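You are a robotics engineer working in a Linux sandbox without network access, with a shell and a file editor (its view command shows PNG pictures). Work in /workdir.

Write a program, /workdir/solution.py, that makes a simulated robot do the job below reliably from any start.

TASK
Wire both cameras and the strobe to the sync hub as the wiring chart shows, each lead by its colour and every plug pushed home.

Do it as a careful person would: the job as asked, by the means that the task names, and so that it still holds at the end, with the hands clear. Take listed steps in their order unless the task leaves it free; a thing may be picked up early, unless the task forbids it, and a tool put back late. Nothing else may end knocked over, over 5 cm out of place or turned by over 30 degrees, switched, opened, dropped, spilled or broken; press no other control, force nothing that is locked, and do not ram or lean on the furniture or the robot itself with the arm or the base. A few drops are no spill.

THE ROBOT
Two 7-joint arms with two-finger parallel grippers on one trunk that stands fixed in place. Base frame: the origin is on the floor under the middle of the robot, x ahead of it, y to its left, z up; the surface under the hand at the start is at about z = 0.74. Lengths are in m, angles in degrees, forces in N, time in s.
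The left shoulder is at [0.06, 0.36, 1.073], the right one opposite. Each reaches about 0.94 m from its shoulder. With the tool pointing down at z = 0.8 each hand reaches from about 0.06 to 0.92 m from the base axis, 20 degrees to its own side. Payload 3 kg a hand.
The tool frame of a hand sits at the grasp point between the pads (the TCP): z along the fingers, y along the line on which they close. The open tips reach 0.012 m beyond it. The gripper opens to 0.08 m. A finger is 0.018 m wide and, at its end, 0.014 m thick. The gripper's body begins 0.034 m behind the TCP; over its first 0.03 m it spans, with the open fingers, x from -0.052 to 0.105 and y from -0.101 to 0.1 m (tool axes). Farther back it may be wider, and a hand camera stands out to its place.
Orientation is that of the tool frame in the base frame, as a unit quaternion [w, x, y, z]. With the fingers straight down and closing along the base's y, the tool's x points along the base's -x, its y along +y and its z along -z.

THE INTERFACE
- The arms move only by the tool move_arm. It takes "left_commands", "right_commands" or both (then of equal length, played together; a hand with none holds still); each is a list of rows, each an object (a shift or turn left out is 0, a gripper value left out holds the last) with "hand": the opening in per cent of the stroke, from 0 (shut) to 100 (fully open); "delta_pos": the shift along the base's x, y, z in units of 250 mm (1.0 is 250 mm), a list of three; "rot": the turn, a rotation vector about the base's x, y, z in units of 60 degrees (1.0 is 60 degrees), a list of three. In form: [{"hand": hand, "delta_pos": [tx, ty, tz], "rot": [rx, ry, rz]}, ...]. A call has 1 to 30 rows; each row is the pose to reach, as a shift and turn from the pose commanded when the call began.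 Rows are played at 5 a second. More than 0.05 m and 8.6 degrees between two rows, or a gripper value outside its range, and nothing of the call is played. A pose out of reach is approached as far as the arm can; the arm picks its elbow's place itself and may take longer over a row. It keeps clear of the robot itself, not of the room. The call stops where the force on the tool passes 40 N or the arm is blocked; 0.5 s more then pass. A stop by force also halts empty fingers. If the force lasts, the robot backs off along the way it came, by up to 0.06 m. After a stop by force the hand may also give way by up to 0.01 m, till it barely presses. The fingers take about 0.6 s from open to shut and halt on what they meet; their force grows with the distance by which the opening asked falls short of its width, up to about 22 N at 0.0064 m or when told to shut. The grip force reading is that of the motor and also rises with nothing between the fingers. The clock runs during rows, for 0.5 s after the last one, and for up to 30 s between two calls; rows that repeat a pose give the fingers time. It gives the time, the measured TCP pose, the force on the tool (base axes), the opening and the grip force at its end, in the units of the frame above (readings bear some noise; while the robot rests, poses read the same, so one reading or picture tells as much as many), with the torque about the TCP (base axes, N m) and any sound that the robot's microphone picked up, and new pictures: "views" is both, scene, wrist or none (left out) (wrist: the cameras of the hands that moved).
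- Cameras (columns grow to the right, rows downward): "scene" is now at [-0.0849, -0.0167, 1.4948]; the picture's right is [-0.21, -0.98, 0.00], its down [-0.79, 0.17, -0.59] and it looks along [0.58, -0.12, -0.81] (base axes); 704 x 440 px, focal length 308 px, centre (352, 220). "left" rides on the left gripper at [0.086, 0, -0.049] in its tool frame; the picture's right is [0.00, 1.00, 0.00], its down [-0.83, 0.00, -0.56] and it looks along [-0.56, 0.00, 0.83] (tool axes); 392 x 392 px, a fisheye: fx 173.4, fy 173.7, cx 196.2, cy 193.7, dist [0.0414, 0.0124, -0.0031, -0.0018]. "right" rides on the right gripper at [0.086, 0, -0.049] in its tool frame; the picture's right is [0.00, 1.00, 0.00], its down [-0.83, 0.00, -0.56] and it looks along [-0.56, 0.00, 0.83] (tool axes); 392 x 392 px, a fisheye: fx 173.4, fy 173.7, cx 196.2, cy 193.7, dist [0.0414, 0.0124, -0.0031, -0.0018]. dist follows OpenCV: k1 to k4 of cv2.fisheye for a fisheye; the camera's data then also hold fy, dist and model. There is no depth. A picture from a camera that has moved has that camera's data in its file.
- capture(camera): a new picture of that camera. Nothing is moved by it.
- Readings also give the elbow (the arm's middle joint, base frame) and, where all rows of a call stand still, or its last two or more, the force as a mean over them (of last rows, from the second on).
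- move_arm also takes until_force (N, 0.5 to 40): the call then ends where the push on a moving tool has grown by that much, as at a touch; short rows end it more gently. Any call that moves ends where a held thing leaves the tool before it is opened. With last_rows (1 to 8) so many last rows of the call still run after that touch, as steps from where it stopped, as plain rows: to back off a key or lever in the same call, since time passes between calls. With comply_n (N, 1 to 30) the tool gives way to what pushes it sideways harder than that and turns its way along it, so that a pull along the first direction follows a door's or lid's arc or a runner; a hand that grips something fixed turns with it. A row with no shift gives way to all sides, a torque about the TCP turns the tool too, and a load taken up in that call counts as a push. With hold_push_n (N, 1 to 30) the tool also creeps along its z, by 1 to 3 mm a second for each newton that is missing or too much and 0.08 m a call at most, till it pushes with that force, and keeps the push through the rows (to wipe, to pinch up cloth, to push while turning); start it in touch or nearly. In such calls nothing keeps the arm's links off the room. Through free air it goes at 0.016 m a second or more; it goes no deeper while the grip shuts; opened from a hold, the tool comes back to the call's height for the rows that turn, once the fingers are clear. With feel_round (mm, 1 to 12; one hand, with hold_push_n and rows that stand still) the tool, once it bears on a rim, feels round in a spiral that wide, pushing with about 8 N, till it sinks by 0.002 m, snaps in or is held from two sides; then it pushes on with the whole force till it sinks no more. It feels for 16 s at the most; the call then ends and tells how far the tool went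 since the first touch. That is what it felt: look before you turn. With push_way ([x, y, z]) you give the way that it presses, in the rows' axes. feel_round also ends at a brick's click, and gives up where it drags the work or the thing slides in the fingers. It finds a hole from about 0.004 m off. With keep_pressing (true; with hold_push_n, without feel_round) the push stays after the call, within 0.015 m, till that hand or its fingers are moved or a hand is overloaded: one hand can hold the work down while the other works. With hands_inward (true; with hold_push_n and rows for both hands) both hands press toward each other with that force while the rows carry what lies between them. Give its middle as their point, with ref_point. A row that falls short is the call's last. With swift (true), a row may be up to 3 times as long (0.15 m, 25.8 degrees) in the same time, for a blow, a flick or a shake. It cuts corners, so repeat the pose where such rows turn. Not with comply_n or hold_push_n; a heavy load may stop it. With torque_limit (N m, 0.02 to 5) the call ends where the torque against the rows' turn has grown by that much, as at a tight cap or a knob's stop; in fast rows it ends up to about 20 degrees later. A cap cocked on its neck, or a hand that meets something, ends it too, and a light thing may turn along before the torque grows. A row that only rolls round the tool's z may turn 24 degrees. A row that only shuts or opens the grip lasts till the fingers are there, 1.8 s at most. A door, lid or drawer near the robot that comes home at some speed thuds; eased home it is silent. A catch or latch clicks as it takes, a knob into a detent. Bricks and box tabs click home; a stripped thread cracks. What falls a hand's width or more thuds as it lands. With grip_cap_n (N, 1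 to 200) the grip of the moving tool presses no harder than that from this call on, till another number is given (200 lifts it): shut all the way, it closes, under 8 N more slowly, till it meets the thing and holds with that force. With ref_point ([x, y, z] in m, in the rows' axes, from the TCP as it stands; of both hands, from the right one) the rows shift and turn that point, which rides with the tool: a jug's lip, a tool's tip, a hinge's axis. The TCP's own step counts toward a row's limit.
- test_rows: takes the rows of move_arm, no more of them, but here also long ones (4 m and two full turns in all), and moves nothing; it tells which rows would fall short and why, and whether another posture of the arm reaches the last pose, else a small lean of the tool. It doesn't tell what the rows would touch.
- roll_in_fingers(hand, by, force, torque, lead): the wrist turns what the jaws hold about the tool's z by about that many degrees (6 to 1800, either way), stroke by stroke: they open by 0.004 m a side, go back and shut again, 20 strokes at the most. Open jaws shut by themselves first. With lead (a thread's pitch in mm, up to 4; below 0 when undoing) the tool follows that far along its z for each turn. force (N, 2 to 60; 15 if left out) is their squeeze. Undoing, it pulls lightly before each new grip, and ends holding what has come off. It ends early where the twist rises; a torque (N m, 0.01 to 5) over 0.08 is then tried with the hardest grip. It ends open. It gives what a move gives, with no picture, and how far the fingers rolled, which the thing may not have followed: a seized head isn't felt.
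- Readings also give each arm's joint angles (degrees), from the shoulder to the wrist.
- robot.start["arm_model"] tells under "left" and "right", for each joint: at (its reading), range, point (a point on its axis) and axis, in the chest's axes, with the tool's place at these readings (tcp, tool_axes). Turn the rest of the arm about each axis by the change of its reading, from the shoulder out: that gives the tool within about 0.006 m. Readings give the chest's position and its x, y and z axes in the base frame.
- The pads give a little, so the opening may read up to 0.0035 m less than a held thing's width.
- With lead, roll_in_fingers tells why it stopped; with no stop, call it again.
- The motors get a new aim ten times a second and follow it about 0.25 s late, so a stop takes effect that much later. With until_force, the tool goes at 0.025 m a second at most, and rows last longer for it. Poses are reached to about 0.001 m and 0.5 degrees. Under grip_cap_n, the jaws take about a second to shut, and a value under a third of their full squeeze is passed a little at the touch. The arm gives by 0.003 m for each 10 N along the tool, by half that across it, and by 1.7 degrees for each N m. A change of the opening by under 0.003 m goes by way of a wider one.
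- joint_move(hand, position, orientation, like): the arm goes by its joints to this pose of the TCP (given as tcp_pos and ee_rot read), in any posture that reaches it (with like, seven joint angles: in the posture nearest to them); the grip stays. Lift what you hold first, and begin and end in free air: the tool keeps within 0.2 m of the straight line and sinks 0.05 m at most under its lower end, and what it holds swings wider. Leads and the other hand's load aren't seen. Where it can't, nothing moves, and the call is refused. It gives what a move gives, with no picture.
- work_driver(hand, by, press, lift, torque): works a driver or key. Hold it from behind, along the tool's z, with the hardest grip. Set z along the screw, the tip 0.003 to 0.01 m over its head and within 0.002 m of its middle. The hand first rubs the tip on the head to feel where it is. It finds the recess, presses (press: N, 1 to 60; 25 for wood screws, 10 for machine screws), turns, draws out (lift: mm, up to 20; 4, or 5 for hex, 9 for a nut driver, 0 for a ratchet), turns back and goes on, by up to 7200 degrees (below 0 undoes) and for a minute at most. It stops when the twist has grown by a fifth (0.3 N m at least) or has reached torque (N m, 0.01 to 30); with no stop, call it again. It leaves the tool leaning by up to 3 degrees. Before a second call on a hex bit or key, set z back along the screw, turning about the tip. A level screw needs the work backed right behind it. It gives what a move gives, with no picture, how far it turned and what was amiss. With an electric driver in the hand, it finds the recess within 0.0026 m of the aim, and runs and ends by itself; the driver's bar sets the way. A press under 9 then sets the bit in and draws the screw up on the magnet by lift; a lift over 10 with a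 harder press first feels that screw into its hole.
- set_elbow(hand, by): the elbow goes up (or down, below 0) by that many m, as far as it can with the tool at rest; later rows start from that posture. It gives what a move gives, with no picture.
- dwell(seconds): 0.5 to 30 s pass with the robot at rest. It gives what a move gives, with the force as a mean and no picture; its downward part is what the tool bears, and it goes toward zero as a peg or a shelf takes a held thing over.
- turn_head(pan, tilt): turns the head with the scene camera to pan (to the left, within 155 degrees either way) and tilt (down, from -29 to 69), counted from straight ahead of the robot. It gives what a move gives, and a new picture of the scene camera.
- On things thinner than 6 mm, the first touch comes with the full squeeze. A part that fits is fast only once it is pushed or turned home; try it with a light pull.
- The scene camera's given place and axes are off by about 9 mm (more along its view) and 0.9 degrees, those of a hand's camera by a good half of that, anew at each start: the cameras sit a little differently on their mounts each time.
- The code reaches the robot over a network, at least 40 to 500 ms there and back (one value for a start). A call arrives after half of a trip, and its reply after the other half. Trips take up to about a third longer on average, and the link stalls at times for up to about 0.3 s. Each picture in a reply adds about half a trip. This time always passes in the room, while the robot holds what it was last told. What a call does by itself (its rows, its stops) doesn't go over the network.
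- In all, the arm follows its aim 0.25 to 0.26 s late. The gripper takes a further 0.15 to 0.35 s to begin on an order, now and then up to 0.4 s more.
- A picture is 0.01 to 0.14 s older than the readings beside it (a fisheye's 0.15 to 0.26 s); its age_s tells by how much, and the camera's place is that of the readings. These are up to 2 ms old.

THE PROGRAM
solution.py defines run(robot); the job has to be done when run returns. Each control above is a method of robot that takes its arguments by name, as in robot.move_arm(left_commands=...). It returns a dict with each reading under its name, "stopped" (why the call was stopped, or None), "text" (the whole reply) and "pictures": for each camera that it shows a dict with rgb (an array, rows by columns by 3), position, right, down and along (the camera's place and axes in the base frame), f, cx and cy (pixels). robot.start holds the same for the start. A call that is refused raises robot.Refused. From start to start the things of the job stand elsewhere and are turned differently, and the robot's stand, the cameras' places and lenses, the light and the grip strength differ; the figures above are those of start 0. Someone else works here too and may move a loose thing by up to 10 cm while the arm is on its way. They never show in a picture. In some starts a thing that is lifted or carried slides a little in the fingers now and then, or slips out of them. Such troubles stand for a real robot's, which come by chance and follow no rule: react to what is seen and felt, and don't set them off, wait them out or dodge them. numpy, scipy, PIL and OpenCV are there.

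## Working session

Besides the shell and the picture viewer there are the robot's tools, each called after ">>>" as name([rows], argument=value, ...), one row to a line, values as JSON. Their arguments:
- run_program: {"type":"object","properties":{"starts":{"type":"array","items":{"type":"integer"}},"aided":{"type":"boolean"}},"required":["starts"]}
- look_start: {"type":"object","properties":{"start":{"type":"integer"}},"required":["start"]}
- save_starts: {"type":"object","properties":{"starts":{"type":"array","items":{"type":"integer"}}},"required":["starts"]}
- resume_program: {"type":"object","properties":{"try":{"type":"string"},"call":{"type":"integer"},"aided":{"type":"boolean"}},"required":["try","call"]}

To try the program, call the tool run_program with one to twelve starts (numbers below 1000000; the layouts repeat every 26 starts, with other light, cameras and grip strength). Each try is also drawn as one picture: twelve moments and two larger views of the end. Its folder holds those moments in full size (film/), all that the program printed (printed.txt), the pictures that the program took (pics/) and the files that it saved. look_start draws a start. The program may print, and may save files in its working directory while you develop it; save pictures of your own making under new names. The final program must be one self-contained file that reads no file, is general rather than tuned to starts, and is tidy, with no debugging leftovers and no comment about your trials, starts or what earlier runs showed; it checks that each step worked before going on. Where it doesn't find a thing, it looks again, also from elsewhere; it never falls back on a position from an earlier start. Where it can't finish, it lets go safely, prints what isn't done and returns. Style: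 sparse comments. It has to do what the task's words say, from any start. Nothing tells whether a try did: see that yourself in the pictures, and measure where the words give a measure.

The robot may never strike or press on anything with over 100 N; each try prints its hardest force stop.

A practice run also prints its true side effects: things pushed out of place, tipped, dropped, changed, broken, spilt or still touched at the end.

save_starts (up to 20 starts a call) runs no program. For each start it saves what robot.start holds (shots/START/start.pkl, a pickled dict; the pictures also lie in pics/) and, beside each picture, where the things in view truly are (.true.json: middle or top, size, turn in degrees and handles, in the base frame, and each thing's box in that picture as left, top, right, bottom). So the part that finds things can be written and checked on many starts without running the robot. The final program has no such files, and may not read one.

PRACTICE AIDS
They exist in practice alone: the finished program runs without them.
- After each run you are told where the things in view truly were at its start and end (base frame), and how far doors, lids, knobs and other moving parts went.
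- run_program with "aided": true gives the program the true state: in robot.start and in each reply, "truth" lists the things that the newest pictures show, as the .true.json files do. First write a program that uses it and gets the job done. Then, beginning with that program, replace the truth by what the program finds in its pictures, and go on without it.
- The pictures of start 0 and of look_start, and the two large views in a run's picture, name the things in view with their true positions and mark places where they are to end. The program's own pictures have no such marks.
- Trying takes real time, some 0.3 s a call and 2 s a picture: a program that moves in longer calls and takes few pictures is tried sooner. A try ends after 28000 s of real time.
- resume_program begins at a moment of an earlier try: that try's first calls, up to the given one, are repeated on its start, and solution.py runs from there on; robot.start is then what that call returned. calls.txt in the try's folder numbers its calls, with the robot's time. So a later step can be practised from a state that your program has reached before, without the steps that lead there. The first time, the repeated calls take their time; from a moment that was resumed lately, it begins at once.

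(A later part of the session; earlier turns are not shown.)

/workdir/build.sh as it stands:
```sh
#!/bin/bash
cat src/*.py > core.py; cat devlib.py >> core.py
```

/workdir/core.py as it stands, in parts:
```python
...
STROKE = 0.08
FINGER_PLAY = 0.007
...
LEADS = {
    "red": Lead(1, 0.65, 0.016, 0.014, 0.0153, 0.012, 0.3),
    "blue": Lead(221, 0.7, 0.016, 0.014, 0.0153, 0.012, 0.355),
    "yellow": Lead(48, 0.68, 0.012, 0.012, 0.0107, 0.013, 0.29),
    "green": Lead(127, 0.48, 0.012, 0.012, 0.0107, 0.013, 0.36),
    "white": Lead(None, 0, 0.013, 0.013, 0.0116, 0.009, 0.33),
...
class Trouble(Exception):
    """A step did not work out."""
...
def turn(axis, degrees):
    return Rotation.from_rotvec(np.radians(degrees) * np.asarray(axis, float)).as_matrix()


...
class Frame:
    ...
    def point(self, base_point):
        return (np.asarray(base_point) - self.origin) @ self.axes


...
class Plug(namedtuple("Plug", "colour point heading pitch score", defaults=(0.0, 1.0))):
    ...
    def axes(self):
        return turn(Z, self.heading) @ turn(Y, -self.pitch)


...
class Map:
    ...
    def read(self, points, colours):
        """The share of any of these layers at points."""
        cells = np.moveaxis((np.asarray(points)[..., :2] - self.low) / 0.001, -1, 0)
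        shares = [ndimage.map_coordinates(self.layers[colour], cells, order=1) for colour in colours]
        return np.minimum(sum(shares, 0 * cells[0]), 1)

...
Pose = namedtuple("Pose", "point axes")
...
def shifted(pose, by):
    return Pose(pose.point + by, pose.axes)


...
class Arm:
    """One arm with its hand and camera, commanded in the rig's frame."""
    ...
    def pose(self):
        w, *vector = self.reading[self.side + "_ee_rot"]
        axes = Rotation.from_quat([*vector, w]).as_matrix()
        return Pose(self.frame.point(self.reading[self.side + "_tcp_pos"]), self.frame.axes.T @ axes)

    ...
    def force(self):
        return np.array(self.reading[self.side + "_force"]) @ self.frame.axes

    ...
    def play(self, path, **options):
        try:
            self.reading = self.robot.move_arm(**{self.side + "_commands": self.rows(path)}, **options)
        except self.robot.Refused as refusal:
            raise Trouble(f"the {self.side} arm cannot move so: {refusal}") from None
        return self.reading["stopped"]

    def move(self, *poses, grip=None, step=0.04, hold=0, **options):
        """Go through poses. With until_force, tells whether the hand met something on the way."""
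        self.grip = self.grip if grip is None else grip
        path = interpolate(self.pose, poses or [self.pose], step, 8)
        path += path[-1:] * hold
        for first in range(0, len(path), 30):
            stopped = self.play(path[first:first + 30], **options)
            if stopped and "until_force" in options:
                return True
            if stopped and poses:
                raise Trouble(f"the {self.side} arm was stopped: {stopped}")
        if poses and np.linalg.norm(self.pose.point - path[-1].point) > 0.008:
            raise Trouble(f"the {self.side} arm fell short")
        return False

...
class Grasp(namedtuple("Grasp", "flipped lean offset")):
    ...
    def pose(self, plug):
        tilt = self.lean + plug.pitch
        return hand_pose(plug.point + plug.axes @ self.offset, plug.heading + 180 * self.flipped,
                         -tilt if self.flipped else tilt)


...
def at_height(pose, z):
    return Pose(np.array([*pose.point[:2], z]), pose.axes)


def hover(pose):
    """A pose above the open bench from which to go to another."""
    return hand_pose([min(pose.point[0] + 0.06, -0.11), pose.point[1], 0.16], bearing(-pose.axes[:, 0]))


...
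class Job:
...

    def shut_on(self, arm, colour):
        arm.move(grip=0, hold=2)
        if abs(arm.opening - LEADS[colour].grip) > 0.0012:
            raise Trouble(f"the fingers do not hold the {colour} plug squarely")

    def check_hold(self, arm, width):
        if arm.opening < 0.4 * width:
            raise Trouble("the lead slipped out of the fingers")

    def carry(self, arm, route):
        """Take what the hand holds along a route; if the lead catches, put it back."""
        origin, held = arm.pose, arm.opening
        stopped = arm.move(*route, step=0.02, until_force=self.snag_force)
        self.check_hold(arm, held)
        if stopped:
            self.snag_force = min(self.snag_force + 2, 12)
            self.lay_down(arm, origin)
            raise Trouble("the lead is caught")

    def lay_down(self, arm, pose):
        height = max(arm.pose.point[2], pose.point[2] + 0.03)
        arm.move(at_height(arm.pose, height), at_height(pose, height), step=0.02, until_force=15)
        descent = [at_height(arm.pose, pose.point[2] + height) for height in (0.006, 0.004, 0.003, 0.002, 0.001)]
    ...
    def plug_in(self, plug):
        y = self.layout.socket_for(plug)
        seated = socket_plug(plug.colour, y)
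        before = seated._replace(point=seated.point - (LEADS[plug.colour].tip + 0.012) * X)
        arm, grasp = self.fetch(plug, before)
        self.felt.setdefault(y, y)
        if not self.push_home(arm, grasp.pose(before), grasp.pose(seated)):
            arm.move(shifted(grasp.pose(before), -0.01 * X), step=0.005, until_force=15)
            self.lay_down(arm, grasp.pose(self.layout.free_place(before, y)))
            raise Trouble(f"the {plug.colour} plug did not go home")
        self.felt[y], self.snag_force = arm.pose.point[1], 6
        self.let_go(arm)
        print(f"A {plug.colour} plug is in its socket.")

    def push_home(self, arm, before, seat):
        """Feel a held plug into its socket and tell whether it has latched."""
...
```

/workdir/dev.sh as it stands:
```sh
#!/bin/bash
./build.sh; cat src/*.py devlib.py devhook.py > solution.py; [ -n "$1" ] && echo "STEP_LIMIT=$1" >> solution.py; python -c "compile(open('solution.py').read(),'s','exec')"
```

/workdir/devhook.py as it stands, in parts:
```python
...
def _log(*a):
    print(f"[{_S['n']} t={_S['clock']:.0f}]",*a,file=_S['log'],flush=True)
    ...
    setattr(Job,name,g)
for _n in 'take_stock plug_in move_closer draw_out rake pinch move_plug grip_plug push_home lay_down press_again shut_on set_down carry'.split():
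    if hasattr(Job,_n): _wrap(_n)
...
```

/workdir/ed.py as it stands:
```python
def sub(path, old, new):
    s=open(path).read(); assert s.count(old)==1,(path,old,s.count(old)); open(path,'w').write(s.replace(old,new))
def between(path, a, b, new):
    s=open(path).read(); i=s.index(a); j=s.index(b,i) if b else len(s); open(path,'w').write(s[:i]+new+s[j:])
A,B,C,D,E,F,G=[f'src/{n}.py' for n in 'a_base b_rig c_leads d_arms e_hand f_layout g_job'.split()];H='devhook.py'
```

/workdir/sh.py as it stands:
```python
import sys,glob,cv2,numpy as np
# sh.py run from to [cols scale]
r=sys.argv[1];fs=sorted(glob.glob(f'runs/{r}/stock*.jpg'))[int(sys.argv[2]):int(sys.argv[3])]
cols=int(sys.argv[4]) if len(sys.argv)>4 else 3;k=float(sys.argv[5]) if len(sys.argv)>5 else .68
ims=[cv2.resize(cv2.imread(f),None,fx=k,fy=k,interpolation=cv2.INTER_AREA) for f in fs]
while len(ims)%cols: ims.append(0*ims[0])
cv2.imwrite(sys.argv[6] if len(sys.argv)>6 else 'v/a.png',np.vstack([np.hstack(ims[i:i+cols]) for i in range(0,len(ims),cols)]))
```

```bash
cd /workdir && python - <<'E'
from ed import *
sub(D,'path[-1].point) > 0.008:','path[-1].point) > 0.012:')
sub(G,'''    def shut_on(self, arm, colour):
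        arm.move(grip=0, hold=2)
        if abs(arm.opening - LEADS[colour].grip) > 0.0012:
            raise Trouble(f"the fingers do not hold the {colour} plug squarely")
''','''    def shut_on(self, arm, colour):
        lead = LEADS[colour]
        arm.move(grip=0, hold=2)
        if lead.width > lead.height and abs(arm.opening - lead.grip + lead.width - lead.height) < 0.001:
            self.tip_over(arm, lead)
            raise Trouble(f"the {colour} plug stood on its narrow side")
        if abs(arm.opening - lead.grip) > 0.0012:
            raise Trouble(f"the fingers do not hold the {colour} plug squarely")

    def tip_over(self, arm, lead):
        """Lay a gripped plug on its broad side: one fingertip bears on its top and draws that over the edge."""
        held, inset, opening = arm.pose, 0.004, 0.038
        way = np.copysign(1, held.axes[0, 1]) * held.axes[:, 1]
        over = shifted(held, (lead.height / 2 - inset - opening / 2) * way + (lead.width + 0.004) * Z)
        arm.move(grip=lead.width + 0.003, hold=2)
        arm.move(at_height(held, over.point[2]), step=0.01)
        arm.move(over, grip=opening, hold=3)
        if arm.move(shifted(over, -0.012 * Z), step=0.001, until_force=2):
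            spoke, axis = lead.width * Z - inset * way, np.cross(Z, way)
            arm.move(*[shifted(arm.pose, turn(axis, angle) @ spoke - spoke) for angle in range(5, 66, 5)], until_force=10)
        arm.move(shifted(arm.pose, 0.003 * way + 0.02 * Z), step=0.01)
''')
sub(H,"'take_stock plug_in","'tip_over take_stock plug_in")
E
cat >> devhook.py <<'E'
_lg=Job.let_go
def _letgo(self,arm,opening=0.014):
    if abs(arm.force[0])>4:
        p,f=arm.pose,arm.force;arm.move(grip=min(max(arm.opening + FINGER_PLAY, arm.grip, opening), STROKE), hold=2)
        _log('   opened: F before',f.round(1),'after',arm.force.round(1),'moved',(1000*(arm.pose.point-p.point)).round(1))
        above = at_height(arm.pose, max(arm.pose.point[2] + 0.02, 0.115));arm.move(above, hover(above), step=0.03)
        _log('   off',(1000*(arm.pose.point-hover(above).point)).round(1))
    else: _lg(self,arm,opening)
Job.let_go=_letgo
E
./dev.sh 6; sed -n 74,78p runs/024_start41/calls.txt
```

```text
74 211.7 s joint_move
75 212.2 s capture
76 212.8 s capture
77 221.8 s joint_move
78 225.3 s joint_move
```

>>> resume_program(try="024_start41", call=76, aided=true)

```text
start 41: the program ran to its end; ended at 637 s after 161 calls; force stops 0; side effects: none; picture: runs/025_start41/film.png
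truly, at the start (base frame, m): red lead middle [0.481, 0.193, 0.743]; red plug middle [0.515, 0.363, 0.747], turned -11.0 degrees; red plug middle [0.448, 0.023, 0.747], turned 169.0 degrees; green lead middle [0.488, 0.069, 0.743]; green plug middle [0.486, 0.273, 0.746], turned 0.0 degrees; green plug middle [0.493, -0.134, 0.746], turned -179.0 degrees; white lead middle [0.625, -0.058, 0.745]; white plug middle [0.515, 0.067, 0.747], turned 70.0 degrees; white plug middle [0.627, -0.232, 0.746], turned 163.0 degrees; blue lead middle [0.608, -0.011, 0.743]; blue plug middle [0.64, 0.189, 0.747], turned -4.0 degrees; blue plug middle [0.576, -0.211, 0.747], turned 176.0 degrees; yellow lead middle [0.588, 0.155, 0.743]; yellow plug middle [0.613, 0.326, 0.746], turned -8.0 degrees; yellow plug middle [0.537, -0.011, 0.746], turned 158.0 degrees; motion logger middle [0.535, -0.42, 0.748], turned -10.0 degrees
truly, at the end (base frame, m): red lead middle [0.489, 0.186, 0.743]; red plug middle [0.514, 0.358, 0.747], turned -9.0 degrees; red plug middle [0.447, 0.019, 0.747], turned 154.0 degrees; green lead middle [0.593, -0.115, 0.763]; green plug middle [0.682, 0.008, 0.78], turned -88.0 degrees; green plug middle [0.682, -0.239, 0.78], turned -90.0 degrees; white lead middle [0.524, -0.078, 0.743]; white plug middle [0.539, 0.109, 0.747], turned -6.0 degrees; white plug middle [0.501, -0.263, 0.747], turned 167.0 degrees; blue lead middle [0.528, 0.023, 0.748]; blue plug middle [0.574, 0.219, 0.748], turned 73.0 degrees; blue plug middle [0.539, -0.174, 0.748], turned -93.0 degrees; yellow lead middle [0.578, 0.158, 0.743]; yellow plug middle [0.617, 0.328, 0.746], turned -14.0 degrees; yellow plug middle [0.541, -0.012, 0.746], turned 165.0 degrees; knurled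 nut middle [0.485, 0.51, 0.748], turned 90.0 degrees
truly, parts that move: tag box left front ear turns from 90 (shut) to 0 (open) degrees: -0 at the start, -0 to -0 on the way, -0 at the end
Setback: the blue plug stood on its narrow side.
Setback: the blue plug stood on its narrow side.
A green plug is in its socket.
A green plug is in its socket.
Setback: the blue plug stood on its narrow side.
Giving up: the job takes too many steps.
Not wired: red, blue, yellow, white.
```

```bash
cd /workdir && grep -n "tip_over" -B3 -A3 runs/025_start41/log.txt | grep -v "     <" | cut -c1-200 | head -14; sed -n 1,3p runs/025_start41/calls.txt; sed -n 112,128p runs/025_start41/calls.txt | tr '\n' ';'; cat build.sh dev.sh; grep -n "def true_plugs" -A14 devlib.py
```

```text
12-[33 t=277] plug_in <blue [-0.13  -0.274  0.006] h-90 p0 s1.10>
13-[39 t=296]   sight <blue [-0.1305 -0.2719  0.0069] h-84 p-0 s0.74> err(along,across,up) [ 0.2  2.8 -1.1] h -60.9 p -0.1
14:[43 t=308] tip_over right [221 0.7 0.016 0.014 0.0153 0.012]
15-[49 t=320]   TROUBLE shut_on the blue plug stood on its narrow side right 0.0385 P([-0.1287 -0.2676  0.0438] yaw96) F [-0.5 -0.7 -0.3] [ 23.5  29.1  -2.3 126.6 -11.5  26.2 -64. ] pic 144_right
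16-[55 t=330] STOCK 1 home 0 5.6s pic 162_right
--
27-[55 t=330] plug_in <blue [-0.116  0.128  0.006] h60 p0 s1.12>
28-[61 t=350]   sight <blue [-0.12    0.1257  0.007 ] h65 p-0 s0.77> err(along,across,up) [ 0.4 -2.8 -1.1] h 82.8 p -0.1
29:[64 t=359] tip_over left [221 0.7 0.016 0.014 0.0153 0.012]
30-[70 t=373]   TROUBLE shut_on the blue plug stood on its narrow side left 0.0382 P([-0.1176  0.1212  0.0427] yaw-116) F [-0.5  0.3  0.2] [ 19.1  28.4  -3.4 128.9 -10.8  22.4 -89.4] pic 169_left
31-[76 t=383] STOCK 2 home 0 5.5s pic 186_right
--
88-[141 t=584] draw_out <blue [-0.124  0.102  0.002] h0 p0 s1.00> .
89-[141 t=584] move_plug <blue [-0.118  0.118  0.006] h70 p0 s1.14> <blue [-0.1599  0.158   0.007 ] h90 p0 s1.00>
1 1.9 s joint_move
2 4.2 s joint_move
3 5.7 s turn_head
112 294.0 s move_arm;113 294.4 s capture;114 296.4 s move_arm;115 296.8 s capture;116 300.0 s move_arm;117 304.6 s move_arm;118 305.7 s move_arm;119 307.5 s move_arm;120 309.4 s move_arm;121 310.7 s move_arm;122 312.4 s move_arm;123 314.6 s move_arm;124 318.2 s move_arm;125 319.7 s move_arm;126 321.6 s move_arm;127 323.5 s move_arm;128 326.9 s joint_move;#!/bin/bash
cat src/*.py > core.py; cat devlib.py >> core.py
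#!/bin/bash
./build.sh; cat src/*.py devlib.py devhook.py > solution.py; [ -n "$1" ] && echo "STEP_LIMIT=$1" >> solution.py; python -c "compile(open('solution.py').read(),'s','exec')"
5:def true_plugs(reply,frame):
6-    o=[]
7-    for t in reply.get('truth',[]):
8-        if t['name'].endswith(' plug'):
9-            col=t['name'].split()[0]
10-            a=np.radians(t['yaw']+90);e=np.radians(t['tilt']-90);d=np.array([np.cos(a)*np.cos(e),np.sin(a)*np.cos(e),np.sin(e)])
11-            c=frame.point(np.array(t['centre'])+d*(.01-PIN_[col])/2);d=d@frame.axes
12-            o.append((col,c,bearing(d),t['tilt']-90))
13-    return o
14-def pack(p): return {k:(cv2.imencode('.png',v)[1] if k=='rgb' else v) for k,v in p.items()}
15-def unpack(p): return {k:(cv2.imdecode(v,1) if k=='rgb' else v) for k,v in p.items()}
16-def rgbmap(S,M):
17-    d=[np.where(s.view.sees(M.points),np.linalg.norm(M.points-s.view.position,axis=2),9) for s in S]
18-    ims=[s.view.sample(M.points) for s in S];return np.where((d[0]<d[1])[...,None],*ims)
19-def px(p): return (int(round((.3595-p[1])*1000)),int(round((.0195-p[0])*1000)))
```

```bash
cd /workdir && cat > exp5.py <<'E'

np.set_printoptions(precision=4,suppress=True,linewidth=170)
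def run(robot):
    arm=Arm(robot,'right');lead=LEADS['blue'];held=arm.pose
    way=np.copysign(1,held.axes[0,1])*held.axes[:,1]
    def show(tag):
        r=robot.capture(camera='right')
        t=min([t for t in r['truth'] if t['name']=='blue plug'],key=lambda t:np.linalg.norm(np.array(t['centre'])[:2]-held.point[:2]))
        d=np.array(t['centre'])-arm.frame.origin-held.point
        print(tag,'hand way,z',(1000*np.array([(arm.pose.point-held.point)@way,arm.pose.point[2]])).round(1),'F',round(arm.force@way,1),round(arm.force[2],1),'open',arm.opening,'plug way,z',round(1000*d@way,1),t['centre'][2],t['yaw'],t['tilt'])
    show('held')
    inset,opening=0.004,0.038
    over=shifted(held,(lead.height/2-inset-opening/2)*way+(lead.width+0.004)*Z)
    arm.move(grip=lead.width+0.003,hold=2);arm.move(at_height(held,over.point[2]),step=0.01);arm.move(over,grip=opening,hold=3);show('over')
    print(arm.move(shifted(over,-0.012*Z),step=0.001,until_force=2));show('touch')
    spoke,axis=lead.width*Z-inset*way,np.cross(Z,way);p=arm.pose
    for a in range(10,71,15):
        print(arm.move(shifted(p,turn(axis,a)@spoke-spoke),step=0.002,until_force=10),end=' ');show(a)
    arm.move(shifted(arm.pose,0.003*way+0.02*Z),step=0.01);show('up')
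E
cat core.py exp5.py > solution.py
```

```text
(no output)
```

>>> resume_program(try="025_start41", call=119, aided=true)

```text
start 41: the program ran to its end; ended at 330 s after 19 calls; force stops 0; side effects: none; picture: runs/026_start41/film.png
truly, at the start (base frame, m): red lead middle [0.481, 0.193, 0.743]; red plug middle [0.515, 0.363, 0.747], turned -11.0 degrees; red plug middle [0.448, 0.023, 0.747], turned 169.0 degrees; green lead middle [0.488, 0.069, 0.743]; green plug middle [0.486, 0.273, 0.746], turned 0.0 degrees; green plug middle [0.493, -0.134, 0.746], turned -179.0 degrees; white lead middle [0.625, -0.058, 0.745]; white plug middle [0.515, 0.067, 0.747], turned 70.0 degrees; white plug middle [0.627, -0.232, 0.746], turned 163.0 degrees; blue lead middle [0.608, -0.011, 0.743]; blue plug middle [0.64, 0.189, 0.747], turned -4.0 degrees; blue plug middle [0.576, -0.211, 0.747], turned 176.0 degrees; yellow lead middle [0.588, 0.155, 0.743]; yellow plug middle [0.613, 0.326, 0.746], turned -8.0 degrees; yellow plug middle [0.537, -0.011, 0.746], turned 158.0 degrees; motion logger middle [0.535, -0.42, 0.748], turned -10.0 degrees
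truly, at the end (base frame, m): red lead middle [0.481, 0.193, 0.743]; red plug middle [0.515, 0.363, 0.747], turned -11.0 degrees; red plug middle [0.448, 0.023, 0.747], turned 169.0 degrees; green lead middle [0.487, 0.069, 0.745]; green plug middle [0.479, 0.273, 0.746], turned 4.0 degrees; green plug middle [0.486, -0.135, 0.746], turned -179.0 degrees; white lead middle [0.523, -0.078, 0.743]; white plug middle [0.54, 0.108, 0.747], turned -7.0 degrees; white plug middle [0.501, -0.263, 0.747], turned 167.0 degrees; blue lead middle [0.558, 0.025, 0.747]; blue plug middle [0.576, 0.226, 0.748], turned -105.0 degrees; blue plug middle [0.564, -0.178, 0.748], turned -47.0 degrees; yellow lead middle [0.58, 0.156, 0.743]; yellow plug middle [0.617, 0.326, 0.746], turned -16.0 degrees; yellow plug middle [0.54, -0.013, 0.746], turned 160.0 degrees; motion logger middle [0.535, -0.42, 0.748], turned -10.0 degrees
truly, parts that move: tag box left front ear turns from 90 (shut) to 0 (open) degrees: -0 at the start, -0 to -0 on the way, -0 at the end
held hand way,z [ 0.  13.6] F -0.8 -0.3 open 0.0137 plug way,z 0.5 0.748 -38.0 91
over hand way,z [-14.6  33.8] F -0.1 -0.3 open 0.0386 plug way,z 0.4 0.748 -109.0 90
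True
touch hand way,z [-15.3  29. ] F -0.1 -0.6 open 0.0382 plug way,z -0.6 0.748 -162.0 90
False 10 hand way,z [-13.6  28.9] F -0.7 -0.3 open 0.0384 plug way,z 0.4 0.748 -47.0 90
False 25 hand way,z [-7.8 30.4] F -0.2 0.1 open 0.0384 plug way,z 0.4 0.748 -47.0 90
False 40 hand way,z [-3.2 26.3] F 0.3 -0.3 open 0.0384 plug way,z 0.4 0.748 -47.0 90
False 55 hand way,z [-1.  25.8] F -1.2 0.4 open 0.0384 plug way,z 0.4 0.748 -47.0 90
False 70 hand way,z [ 2.2 22.8] F -0.7 -0.6 open 0.0384 plug way,z 0.4 0.748 -47.0 90
up hand way,z [ 5.7 43.6] F -0.6 0.5 open 0.0384 plug way,z 0.4 0.748 -47.0 90
```

```bash
cd /workdir && python - <<'E'
s=open('exp5.py').read()
i=s.index("    spoke,axis");j=s.index("    arm.move(shifted(arm.pose,0.003*way")
s=s[:i]+'''    arm.play([arm.pose]*3,hold_push_n=3);show('pressed')
    for k in range(3):
        print(arm.play([shifted(arm.pose,0.001*n*way) for n in range(1,6)],hold_push_n=3),end=' ');show(k)
'''+s[j:]
s=s.replace("0.004,0.038","0.005,0.038")
open('exp5.py','w').write(s)
E
cat core.py exp5.py > solution.py
```

```text
(no output)
```

>>> resume_program(try="025_start41", call=119, aided=true)

```text
start 41: the program ran to its end; ended at 329 s after 17 calls; force stops 0; side effects: none; picture: runs/027_start41/film.png
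truly, at the start (base frame, m): red lead middle [0.481, 0.193, 0.743]; red plug middle [0.515, 0.363, 0.747], turned -11.0 degrees; red plug middle [0.448, 0.023, 0.747], turned 169.0 degrees; green lead middle [0.488, 0.069, 0.743]; green plug middle [0.486, 0.273, 0.746], turned 0.0 degrees; green plug middle [0.493, -0.134, 0.746], turned -179.0 degrees; white lead middle [0.625, -0.058, 0.745]; white plug middle [0.515, 0.067, 0.747], turned 70.0 degrees; white plug middle [0.627, -0.232, 0.746], turned 163.0 degrees; blue lead middle [0.608, -0.011, 0.743]; blue plug middle [0.64, 0.189, 0.747], turned -4.0 degrees; blue plug middle [0.576, -0.211, 0.747], turned 176.0 degrees; yellow lead middle [0.588, 0.155, 0.743]; yellow plug middle [0.613, 0.326, 0.746], turned -8.0 degrees; yellow plug middle [0.537, -0.011, 0.746], turned 158.0 degrees; motion logger middle [0.535, -0.42, 0.748], turned -10.0 degrees
truly, at the end (base frame, m): red lead middle [0.481, 0.193, 0.743]; red plug middle [0.515, 0.363, 0.747], turned -11.0 degrees; red plug middle [0.448, 0.023, 0.747], turned 169.0 degrees; green lead middle [0.487, 0.069, 0.745]; green plug middle [0.479, 0.273, 0.746], turned 4.0 degrees; green plug middle [0.486, -0.135, 0.746], turned -179.0 degrees; white lead middle [0.524, -0.078, 0.743]; white plug middle [0.54, 0.108, 0.747], turned -7.0 degrees; white plug middle [0.502, -0.263, 0.747], turned 167.0 degrees; blue lead middle [0.559, 0.025, 0.747]; blue plug middle [0.576, 0.226, 0.748], turned -89.0 degrees; blue plug middle [0.566, -0.178, 0.748], turned -108.0 degrees; yellow lead middle [0.58, 0.156, 0.743]; yellow plug middle [0.618, 0.326, 0.746], turned -16.0 degrees; yellow plug middle [0.541, -0.013, 0.746], turned 160.0 degrees; motion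 logger middle [0.535, -0.42, 0.748], turned -10.0 degrees
held hand way,z [ 0.  13.6] F -0.8 -0.3 open 0.0137 plug way,z 0.5 0.748 -38.0 91
over hand way,z [-15.7  33.2] F -0.1 0.8 open 0.0384 plug way,z 0.4 0.748 -109.0 90
True
touch hand way,z [-16.8  28.8] F 0.6 -0.4 open 0.0383 plug way,z 0.4 0.748 -150.0 90
pressed hand way,z [-16.   28.8] F -0.9 3.8 open 0.0383 plug way,z 0.4 0.748 -174.0 90
None 0 hand way,z [-11.7  28.7] F 0.2 5.0 open 0.0386 plug way,z 2.4 0.75 -174.0 90
None 1 hand way,z [-6.8 28. ] F 1.6 2.1 open 0.0383 plug way,z 5.3 0.751 -176.0 90
None 2 hand way,z [-1.4 25.3] F 0.3 0.2 open 0.0382 plug way,z 2.3 0.748 -108.0 90
up hand way,z [ 1.5 45.1] F 0.4 0.5 open 0.0382 plug way,z 2.3 0.748 -108.0 90
```

```bash
cd /workdir && python - <<'E'
s=open('exp5.py').read()
i=s.index("    arm.play([arm.pose]*3");j=s.index("    arm.move(shifted(arm.pose,0.003*way")
s=s[:i]+'''    spoke,axis=lead.width*Z-inset*way,np.cross(Z,way)
    arm.play([arm.pose]*3,hold_push_n=4);show('pressed')
    for k in range(4):
        print(arm.play([shifted(arm.pose,turn(axis,20*k+a)@spoke-turn(axis,20*k)@spoke) for a in range(4,21,4)],hold_push_n=4),end=' ');show(k)
'''+s[j:]
s=s.replace("0.005,0.038","0.0065,0.038")
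open('exp5.py','w').write(s)
E
cat core.py exp5.py > solution.py
```

```text
(no output)
```

>>> resume_program(try="025_start41", call=119, aided=true)

```text
start 41: the program ran to its end; ended at 332 s after 19 calls; force stops 0; side effects: none; picture: runs/028_start41/film.png
truly, at the start (base frame, m): red lead middle [0.481, 0.193, 0.743]; red plug middle [0.515, 0.363, 0.747], turned -11.0 degrees; red plug middle [0.448, 0.023, 0.747], turned 169.0 degrees; green lead middle [0.488, 0.069, 0.743]; green plug middle [0.486, 0.273, 0.746], turned 0.0 degrees; green plug middle [0.493, -0.134, 0.746], turned -179.0 degrees; white lead middle [0.625, -0.058, 0.745]; white plug middle [0.515, 0.067, 0.747], turned 70.0 degrees; white plug middle [0.627, -0.232, 0.746], turned 163.0 degrees; blue lead middle [0.608, -0.011, 0.743]; blue plug middle [0.64, 0.189, 0.747], turned -4.0 degrees; blue plug middle [0.576, -0.211, 0.747], turned 176.0 degrees; yellow lead middle [0.588, 0.155, 0.743]; yellow plug middle [0.613, 0.326, 0.746], turned -8.0 degrees; yellow plug middle [0.537, -0.011, 0.746], turned 158.0 degrees; motion logger middle [0.535, -0.42, 0.748], turned -10.0 degrees
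truly, at the end (base frame, m): red lead middle [0.481, 0.193, 0.743]; red plug middle [0.515, 0.363, 0.747], turned -11.0 degrees; red plug middle [0.448, 0.023, 0.747], turned 169.0 degrees; green lead middle [0.487, 0.069, 0.745]; green plug middle [0.479, 0.273, 0.746], turned 4.0 degrees; green plug middle [0.486, -0.135, 0.746], turned -179.0 degrees; white lead middle [0.523, -0.078, 0.743]; white plug middle [0.54, 0.108, 0.747], turned -7.0 degrees; white plug middle [0.501, -0.263, 0.747], turned 167.0 degrees; blue lead middle [0.561, 0.025, 0.746]; blue plug middle [0.575, 0.226, 0.748], turned -81.0 degrees; blue plug middle [0.566, -0.179, 0.748], turned -108.0 degrees; yellow lead middle [0.58, 0.156, 0.743]; yellow plug middle [0.617, 0.326, 0.746], turned -16.0 degrees; yellow plug middle [0.54, -0.013, 0.746], turned 160.0 degrees; motion logger middle [0.535, -0.42, 0.748], turned -10.0 degrees
held hand way,z [ 0.  13.6] F -0.8 -0.3 open 0.0137 plug way,z 0.5 0.748 -38.0 91
over hand way,z [-17.3  33.2] F -0.1 0.8 open 0.0384 plug way,z 0.4 0.748 -109.0 90
True
touch hand way,z [-18.6  28.9] F 0.6 -0.6 open 0.0384 plug way,z 0.4 0.748 -81.0 90
pressed hand way,z [-18.2  28.7] F -0.5 5.4 open 0.0383 plug way,z 0.4 0.748 -121.0 92
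None 0 hand way,z [-12.   29.5] F 0.6 3.7 open 0.0386 plug way,z 3.4 0.75 -169.0 92
None 1 hand way,z [-5.7 28.3] F 1.0 3.4 open 0.0386 plug way,z 7.3 0.751 -173.0 90
None 2 hand way,z [-1.5 19.2] F -0.6 -0.7 open 0.0385 plug way,z 2.2 0.748 -108.0 90
None 3 hand way,z [ 2.7 13.1] F -3.6 7.8 open 0.0388 plug way,z 2.2 0.748 -108.0 90
up hand way,z [ 5.1 30.4] F 0.2 0.5 open 0.0384 plug way,z 2.2 0.748 -108.0 90
```

```bash
cd /workdir && python - <<'E'
s=open('exp5.py').read()
s=s.replace("0.0065,0.038","0.008,0.038").replace('hold_push_n=4','hold_push_n=10').replace("range(4):","range(6):").replace("20*k","15*k").replace("range(4,21,4)","range(3,16,3)")
open('exp5.py','w').write(s)
E
cat core.py exp5.py > solution.py
```

```text
(no output)
```

>>> resume_program(try="025_start41", call=119, aided=true)

```text
start 41: the program ran to its end; ended at 337 s after 23 calls; force stops 0; side effects: none; picture: runs/029_start41/film.png
truly, at the start (base frame, m): red lead middle [0.481, 0.193, 0.743]; red plug middle [0.515, 0.363, 0.747], turned -11.0 degrees; red plug middle [0.448, 0.023, 0.747], turned 169.0 degrees; green lead middle [0.488, 0.069, 0.743]; green plug middle [0.486, 0.273, 0.746], turned 0.0 degrees; green plug middle [0.493, -0.134, 0.746], turned -179.0 degrees; white lead middle [0.625, -0.058, 0.745]; white plug middle [0.515, 0.067, 0.747], turned 70.0 degrees; white plug middle [0.627, -0.232, 0.746], turned 163.0 degrees; blue lead middle [0.608, -0.011, 0.743]; blue plug middle [0.64, 0.189, 0.747], turned -4.0 degrees; blue plug middle [0.576, -0.211, 0.747], turned 176.0 degrees; yellow lead middle [0.588, 0.155, 0.743]; yellow plug middle [0.613, 0.326, 0.746], turned -8.0 degrees; yellow plug middle [0.537, -0.011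, 0.746], turned 158.0 degrees; motion logger middle [0.535, -0.42, 0.748], turned -10.0 degrees
truly, at the end (base frame, m): red lead middle [0.481, 0.193, 0.743]; red plug middle [0.515, 0.363, 0.747], turned -11.0 degrees; red plug middle [0.448, 0.023, 0.747], turned 169.0 degrees; green lead middle [0.487, 0.069, 0.745]; green plug middle [0.479, 0.273, 0.746], turned 4.0 degrees; green plug middle [0.486, -0.135, 0.746], turned -179.0 degrees; white lead middle [0.523, -0.078, 0.743]; white plug middle [0.54, 0.108, 0.747], turned -7.0 degrees; white plug middle [0.501, -0.263, 0.747], turned 167.0 degrees; blue lead middle [0.56, 0.025, 0.746]; blue plug middle [0.576, 0.226, 0.748], turned -83.0 degrees; blue plug middle [0.563, -0.179, 0.748], turned -110.0 degrees; yellow lead middle [0.58, 0.156, 0.743]; yellow plug middle [0.617, 0.326, 0.746], turned -16.0 degrees; yellow plug middle [0.54, -0.013, 0.746], turned 160.0 degrees; motion logger middle [0.535, -0.42, 0.748], turned -10.0 degrees
held hand way,z [ 0.  13.6] F -0.8 -0.3 open 0.0137 plug way,z 0.5 0.748 -38.0 91
over hand way,z [-18.3  34. ] F -0.1 0.8 open 0.0384 plug way,z 0.4 0.748 -109.0 90
True
touch hand way,z [-19.8  28.9] F 0.5 -0.3 open 0.0383 plug way,z 0.4 0.748 -123.0 90
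pressed hand way,z [-19.   28.7] F -3.4 10.3 open 0.0379 plug way,z 0.4 0.748 -168.0 90
None 0 hand way,z [-14.   29.5] F -1.3 10.7 open 0.0383 plug way,z 3.4 0.75 -166.0 93
None 1 hand way,z [-7.7 29.2] F 2.4 7.8 open 0.0388 plug way,z 7.4 0.751 -170.0 94
None 2 hand way,z [-6.1 18.3] F -0.3 0.0 open 0.0384 plug way,z -0.7 0.748 -110.0 90
None 3 hand way,z [-2.  13.1] F -4.5 10.0 open 0.0386 plug way,z -0.7 0.748 -110.0 90
None 4 hand way,z [ 1.2 13.2] F -7.3 13.5 open 0.0384 plug way,z -0.7 0.748 -110.0 90
None 5 hand way,z [ 4.5 13.1] F -4.7 9.4 open 0.039 plug way,z -0.7 0.748 -110.0 90
up hand way,z [ 7.2 29.3] F -0.1 -0.5 open 0.0384 plug way,z -0.7 0.748 -110.0 90
```

```bash
cd /workdir && cat > exp6.py <<'E'

np.set_printoptions(precision=4,suppress=True,linewidth=170)
def run(robot):
    arm=Arm(robot,'right');lead=LEADS['blue'];held=arm.pose;arm.grip=0
    way=np.copysign(1,held.axes[0,1])*held.axes[:,1];axis=np.cross(Z,way)
    def show(tag):
        r=robot.capture(camera='scene')
        print(tag,'F',arm.force.round(1),'open',arm.opening,[(t['centre'],t['yaw'],t['tilt']) for t in r['truth'] if t['name']=='blue plug'])
    show('held')
    up=shifted(held,-0.06*way)
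    arm.move(at_height(held,0.07),at_height(up,0.07),step=0.02);show('up')
    for a in (-30,-55,0,30,55):
        arm.move(Pose(at_height(up,0.07).point,turn(axis,a)@held.axes),hold=2);show(a)
    arm.move(grip=0.05,hold=3);show('open')
    arm.move(shifted(arm.pose,-0.05*arm.pose.axes[:,2]+0.02*Z));show('away')
    robot.capture(camera='right')
E
cat core.py exp6.py > solution.py
```

```text
(no output)
```

>>> resume_program(try="025_start41", call=119, aided=true)

```text
start 41: the program ran to its end; ended at 331 s after 18 calls; force stops 0; side effects: none; picture: runs/030_start41/film.png
truly, at the start (base frame, m): red lead middle [0.481, 0.193, 0.743]; red plug middle [0.515, 0.363, 0.747], turned -11.0 degrees; red plug middle [0.448, 0.023, 0.747], turned 169.0 degrees; green lead middle [0.488, 0.069, 0.743]; green plug middle [0.486, 0.273, 0.746], turned 0.0 degrees; green plug middle [0.493, -0.134, 0.746], turned -179.0 degrees; white lead middle [0.625, -0.058, 0.745]; white plug middle [0.515, 0.067, 0.747], turned 70.0 degrees; white plug middle [0.627, -0.232, 0.746], turned 163.0 degrees; blue lead middle [0.608, -0.011, 0.743]; blue plug middle [0.64, 0.189, 0.747], turned -4.0 degrees; blue plug middle [0.576, -0.211, 0.747], turned 176.0 degrees; yellow lead middle [0.588, 0.155, 0.743]; yellow plug middle [0.613, 0.326, 0.746], turned -8.0 degrees; yellow plug middle [0.537, -0.011, 0.746], turned 158.0 degrees; motion logger middle [0.535, -0.42, 0.748], turned -10.0 degrees
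truly, at the end (base frame, m): red lead middle [0.481, 0.193, 0.743]; red plug middle [0.515, 0.363, 0.747], turned -11.0 degrees; red plug middle [0.448, 0.023, 0.747], turned 169.0 degrees; green lead middle [0.487, 0.069, 0.745]; green plug middle [0.479, 0.273, 0.746], turned 4.0 degrees; green plug middle [0.486, -0.135, 0.746], turned -179.0 degrees; white lead middle [0.523, -0.078, 0.743]; white plug middle [0.539, 0.109, 0.747], turned -7.0 degrees; white plug middle [0.501, -0.263, 0.747], turned 167.0 degrees; blue lead middle [0.524, 0.007, 0.747]; blue plug middle [0.572, 0.205, 0.748], turned -77.0 degrees; blue plug middle [0.473, -0.189, 0.749], turned 75.0 degrees; yellow lead middle [0.58, 0.156, 0.743]; yellow plug middle [0.617, 0.326, 0.746], turned -16.0 degrees; yellow plug middle [0.54, -0.013, 0.746], turned 160.0 degrees; motion logger middle [0.535, -0.42, 0.748], turned -10.0 degrees
held F [-0.7 -1.  -0.3] open 0.0137 [([0.576, 0.226, 0.748], -125.0, 90), ([0.564, -0.177, 0.748], -38.0, 91)]
up F [ 0.   0.1 -0.7] open 0.0137 [([0.573, 0.207, 0.748], -98.0, 90), ([0.504, -0.184, 0.804], -39.0, 91)]
-30 F [-0.7 -0.1 -0.7] open 0.0136 [([0.573, 0.207, 0.748], -157.0, 90), ([0.506, -0.182, 0.805], 5.0, 90)]
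-55 F [-0.3  0.1  0.1] open 0.0136 [([0.573, 0.207, 0.748], -169.0, 90), ([0.507, -0.182, 0.807], 5.0, 90)]
0 F [-0.6 -0.6  0.4] open 0.0137 [([0.573, 0.207, 0.748], -94.0, 90), ([0.504, -0.182, 0.805], -36.0, 90)]
30 F [ 0.3  1.1 -1. ] open 0.0137 [([0.572, 0.205, 0.748], -47.0, 90), ([0.5, -0.185, 0.805], -173.0, 90)]
55 F [0.1 0.2 0.3] open 0.0137 [([0.572, 0.204, 0.748], -41.0, 90), ([0.5, -0.185, 0.808], -174.0, 90)]
open F [-0.6  0.3  0.8] open 0.0502 [([0.572, 0.205, 0.748], -77.0, 90), ([0.473, -0.189, 0.749], 75.0, 85)]
away F [-0.2 -0.3  0.5] open 0.0502 [([0.572, 0.205, 0.748], -77.0, 90), ([0.473, -0.189, 0.749], 75.0, 85)]
```

```bash
cd /workdir && cat > exp5.py <<'E'

np.set_printoptions(precision=4,suppress=True,linewidth=170)
def run(robot):
    arm=Arm(robot,'right');lead=LEADS['blue'];held=arm.pose
    way=np.copysign(1,held.axes[0,1])*held.axes[:,1]
    def show(tag,cam='right'):
        r=robot.capture(camera=cam)
        T=sorted([t for t in r['truth'] if t['name']=='blue plug'],key=lambda t:np.linalg.norm(np.array(t['centre'])[:2]-held.point[:2]));t=T[0]
        d=np.array(t['centre'])-arm.frame.origin-held.point
        print(tag,'hand way,z',(1000*np.array([(arm.pose.point-held.point)@way,arm.pose.point[2]])).round(1),'F',round(arm.force@way,1),round(arm.force[2],1),'open',arm.opening,'plug way,z',round(1000*d@way,1),[(t['centre'][2],t['yaw'],t['tilt']) for t in T])
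    over=shifted(held,-0.004*way+(lead.width+0.004)*Z)
    arm.move(grip=lead.width+0.003,hold=2);arm.move(at_height(held,over.point[2]),step=0.01);arm.move(over,grip=0.01,hold=3);show('over')
    print(arm.move(shifted(over,-0.012*Z),step=0.001,until_force=2))
    arm.play([arm.pose]*2,hold_push_n=5);show('pressed')
    for k in range(5):
        print(arm.play([shifted(arm.pose,0.001*n*way) for n in range(1,6)],hold_push_n=5),end=' ');show(k)
    arm.move(shifted(arm.pose,0.02*Z),step=0.01);show('up','scene')
E
cat core.py exp5.py > solution.py
```

```text
(no output)
```

>>> resume_program(try="025_start41", call=119, aided=true)

```text
start 41: the program ran to its end; ended at 334 s after 19 calls; force stops 0; side effects: none; picture: runs/031_start41/film.png
truly, at the start (base frame, m): red lead middle [0.481, 0.193, 0.743]; red plug middle [0.515, 0.363, 0.747], turned -11.0 degrees; red plug middle [0.448, 0.023, 0.747], turned 169.0 degrees; green lead middle [0.488, 0.069, 0.743]; green plug middle [0.486, 0.273, 0.746], turned 0.0 degrees; green plug middle [0.493, -0.134, 0.746], turned -179.0 degrees; white lead middle [0.625, -0.058, 0.745]; white plug middle [0.515, 0.067, 0.747], turned 70.0 degrees; white plug middle [0.627, -0.232, 0.746], turned 163.0 degrees; blue lead middle [0.608, -0.011, 0.743]; blue plug middle [0.64, 0.189, 0.747], turned -4.0 degrees; blue plug middle [0.576, -0.211, 0.747], turned 176.0 degrees; yellow lead middle [0.588, 0.155, 0.743]; yellow plug middle [0.613, 0.326, 0.746], turned -8.0 degrees; yellow plug middle [0.537, -0.011, 0.746], turned 158.0 degrees; motion logger middle [0.535, -0.42, 0.748], turned -10.0 degrees
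truly, at the end (base frame, m): red lead middle [0.481, 0.193, 0.743]; red plug middle [0.515, 0.363, 0.747], turned -11.0 degrees; red plug middle [0.448, 0.023, 0.747], turned 169.0 degrees; green lead middle [0.487, 0.069, 0.745]; green plug middle [0.479, 0.273, 0.746], turned 4.0 degrees; green plug middle [0.486, -0.135, 0.746], turned -179.0 degrees; white lead middle [0.524, -0.078, 0.743]; white plug middle [0.54, 0.108, 0.747], turned -7.0 degrees; white plug middle [0.502, -0.263, 0.747], turned 167.0 degrees; blue lead middle [0.565, 0.025, 0.744]; blue plug middle [0.584, 0.226, 0.749], turned -16.0 degrees; blue plug middle [0.58, -0.177, 0.747], turned -173.0 degrees; yellow lead middle [0.58, 0.156, 0.743]; yellow plug middle [0.617, 0.326, 0.746], turned -16.0 degrees; yellow plug middle [0.541, -0.013, 0.746], turned 161.0 degrees; motion logger middle [0.535, -0.42, 0.748], turned -10.0 degrees
over hand way,z [-4.  34.1] F -0.1 0.8 open 0.0104 plug way,z 0.4 [(0.748, -109.0, 90), (0.748, -98.0, 90)]
True
pressed hand way,z [-3.3 28.9] F -1.2 6.9 open 0.0101 plug way,z 0.4 [(0.749, -131.0, 92), (0.748, -88.0, 90)]
None 0 hand way,z [ 2.1 29.6] F 0.1 5.9 open 0.0106 plug way,z 3.3 [(0.75, -173.0, 90), (0.748, -39.0, 90)]
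None 1 hand way,z [ 7.5 29.1] F 2.1 3.6 open 0.0099 plug way,z 7.3 [(0.751, -174.0, 90), (0.748, -30.0, 90)]
None 2 hand way,z [12.  28.7] F 0.9 4.3 open 0.0099 plug way,z 10.4 [(0.75, -173.0, 91), (0.748, -23.0, 90)]
None 3 hand way,z [16.9 27.6] F 0.9 2.9 open 0.0097 plug way,z 13.4 [(0.748, -173.0, 90), (0.749, -16.0, 90)]
None 4 hand way,z [20.9 26.7] F -1.9 4.0 open 0.0104 plug way,z 16.5 [(0.747, -173.0, 92), (0.749, -16.0, 90)]
up hand way,z [20.7 43.8] F -0.8 -0.8 open 0.0099 plug way,z 16.4 [(0.747, -173.0, 90), (0.749, -16.0, 90)]
```

```bash
cd /workdir && python - <<'E'
from ed import *
between(G,'    def tip_over(','    def check_hold','''    def tip_over(self, arm, lead):
        """Roll a gripped plug onto its broad side: the fingertips drag its top, whose edge rises between them."""
        held = arm.pose
        way = np.copysign(1, held.axes[0, 1] * (-0.17 - held.point[0])) * held.axes[:, 1]
        over = shifted(held, (lead.width + 0.004) * Z - 0.004 * way)
        arm.move(grip=lead.width + 0.003, hold=2)
        arm.move(at_height(held, over.point[2]), step=0.01)
        arm.move(over, grip=0.01, hold=3)
        if arm.move(shifted(over, -0.012 * Z), step=0.001, until_force=2):
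            arm.play([shifted(arm.pose, 0.001 * max(row, 0) * way) for row in range(-1, 26)], hold_push_n=5)

''')
sub(G,'''        if not self.push_home(arm, grasp.pose(before), grasp.pose(seated)):
''','''        firm = grasp.offset[2] < 0.0122
        if not (firm and self.push_home(arm, grasp.pose(before), grasp.pose(seated))):
''')
sub(G,'''            raise Trouble(f"the {plug.colour} plug did not go home")''','''            raise Trouble(f"the {plug.colour} plug " + ("did not go home" if firm else "was gripped too high"))''')
E
grep -h "gripped" runs/02[134]*/log.txt | sed 's/.*\[//; s/\])//' | awk '{print int($3*1000)}' | sort -n | uniq -c | tr '\n' ';'; echo; grep -h "in the way at" -B3 runs/024_*/log.txt | grep -v "      <" | cut -c1-210 | grep -v STOCK
```

```text
      2 5;     17 6;     68 7;    111 8;     85 9;     50 10;     25 11;     13 12;      2 13;
[314 t=894] plug_in <blue [-0.15   0.038  0.006] h90 p0 s1.12>
[320 t=910]   sight <blue [-0.1532  0.0393  0.0074] h95 p1 s0.80> err(along,across,up) [-1.5 -0.   0.3] h -0.3 p 1.2
[322 t=916]   TROUBLE set_down something is in the way at the blue plug right 0.0223 P([-0.156   0.0348  0.0271] yaw95) F [0.4 0.4 0.8] [ 45.3  39.3   6.5 113.1   2.5  22.7 -46.9] P([-0.1528  0.0352  0.0153] ya
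--
[169 t=437]      MISSING white
[169 t=437] plug_in <yellow [-0.18   0.288  0.006] h90 p0 s1.10>
[175 t=453]   sight <yellow [-0.1794  0.2856  0.0063] h86 p1 s0.96> err(along,across,up) [-0.4 -1.3  0.3] h 18.9 p 0.7
[177 t=459]   TROUBLE set_down something is in the way at the yellow plug left 0.0189 P([-0.1786  0.2813  0.0229] yaw-94) F [1.4 0.6 1.1] [  8.9  18.  -15.7 158.9 -35.    3.  -65.1] P([-0.1796  0.2815  0.0175] 
--
[290 t=744]      MISSING white
[290 t=744] plug_in <yellow [-0.19   0.29   0.006] h90 p0 s1.05>
[296 t=758]   sight <yellow [-0.1904  0.2869  0.0066] h92 p1 s0.96> err(along,across,up) [5.5 0.4 0.6] h -179.5 p 0.6
[298 t=765]   TROUBLE set_down something is in the way at the yellow plug left 0.0194 P([-0.1914  0.2765  0.0217] yaw92) F [-1.3  0.8 -0.1] [ 16.7  17.6 -19.6 161.6 -21.4   2.1 111.2] P([-0.1901  0.2768  0.0176
--
[246 t=650]      MISSING white
[246 t=650] plug_in <blue [-0.136 -0.03   0.006] h70 p0 s1.13>
[252 t=665]   sight <blue [-0.1371 -0.0283  0.0071] h76 p0 s0.82> err(along,across,up) [-2.1  0.7  0. ] h -0.1 p 0.3
[254 t=671]   TROUBLE set_down something is in the way at the blue plug left 0.0222 P([-0.1365 -0.0326  0.0221] yaw-104) F [-0.4 -0.2  0.2] [ 41.2  43.3  -2.1 103.1  -6.8  36.7 -58.9] P([-0.1381 -0.0322  0.015 
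--
[303 t=798]      MISSING white
[303 t=798] plug_in <blue [-0.138 -0.03   0.006] h70 p0 s1.14>
[309 t=812]   sight <blue [-0.1382 -0.0276  0.007 ] h75 p0 s0.81> err(along,across,up) [-2.2 -0.2 -0. ] h 0.2 p 0.1
[311 t=818]   TROUBLE set_down something is in the way at the blue plug left 0.0233 P([-0.1379 -0.0264  0.0188] yaw-105) F [-0.1  0.5  0.3] [ 40.9  43.   -2.2 104.4  -7.3  35.3 -59.6] P([-0.1383 -0.0277  0.0149
```

```bash
cd /workdir && grep -c MISSING runs/024_*/log.txt | tr '\n' ' '; python sh.py 024_start34 3 18 3 0.6 v/b.png; python sh.py 024_start39 5 17 3 0.6 v/a.png
```

```text
runs/024_start18/log.txt:2 runs/024_start32/log.txt:9 runs/024_start33/log.txt:5 runs/024_start34/log.txt:12 runs/024_start35/log.txt:0 runs/024_start36/log.txt:0 runs/024_start37/log.txt:0 runs/024_start38/log.txt:0 runs/024_start39/log.txt:2 runs/024_start4/log.txt:1 runs/024_start40/log.txt:4 runs/024_start41/log.txt:2 
```

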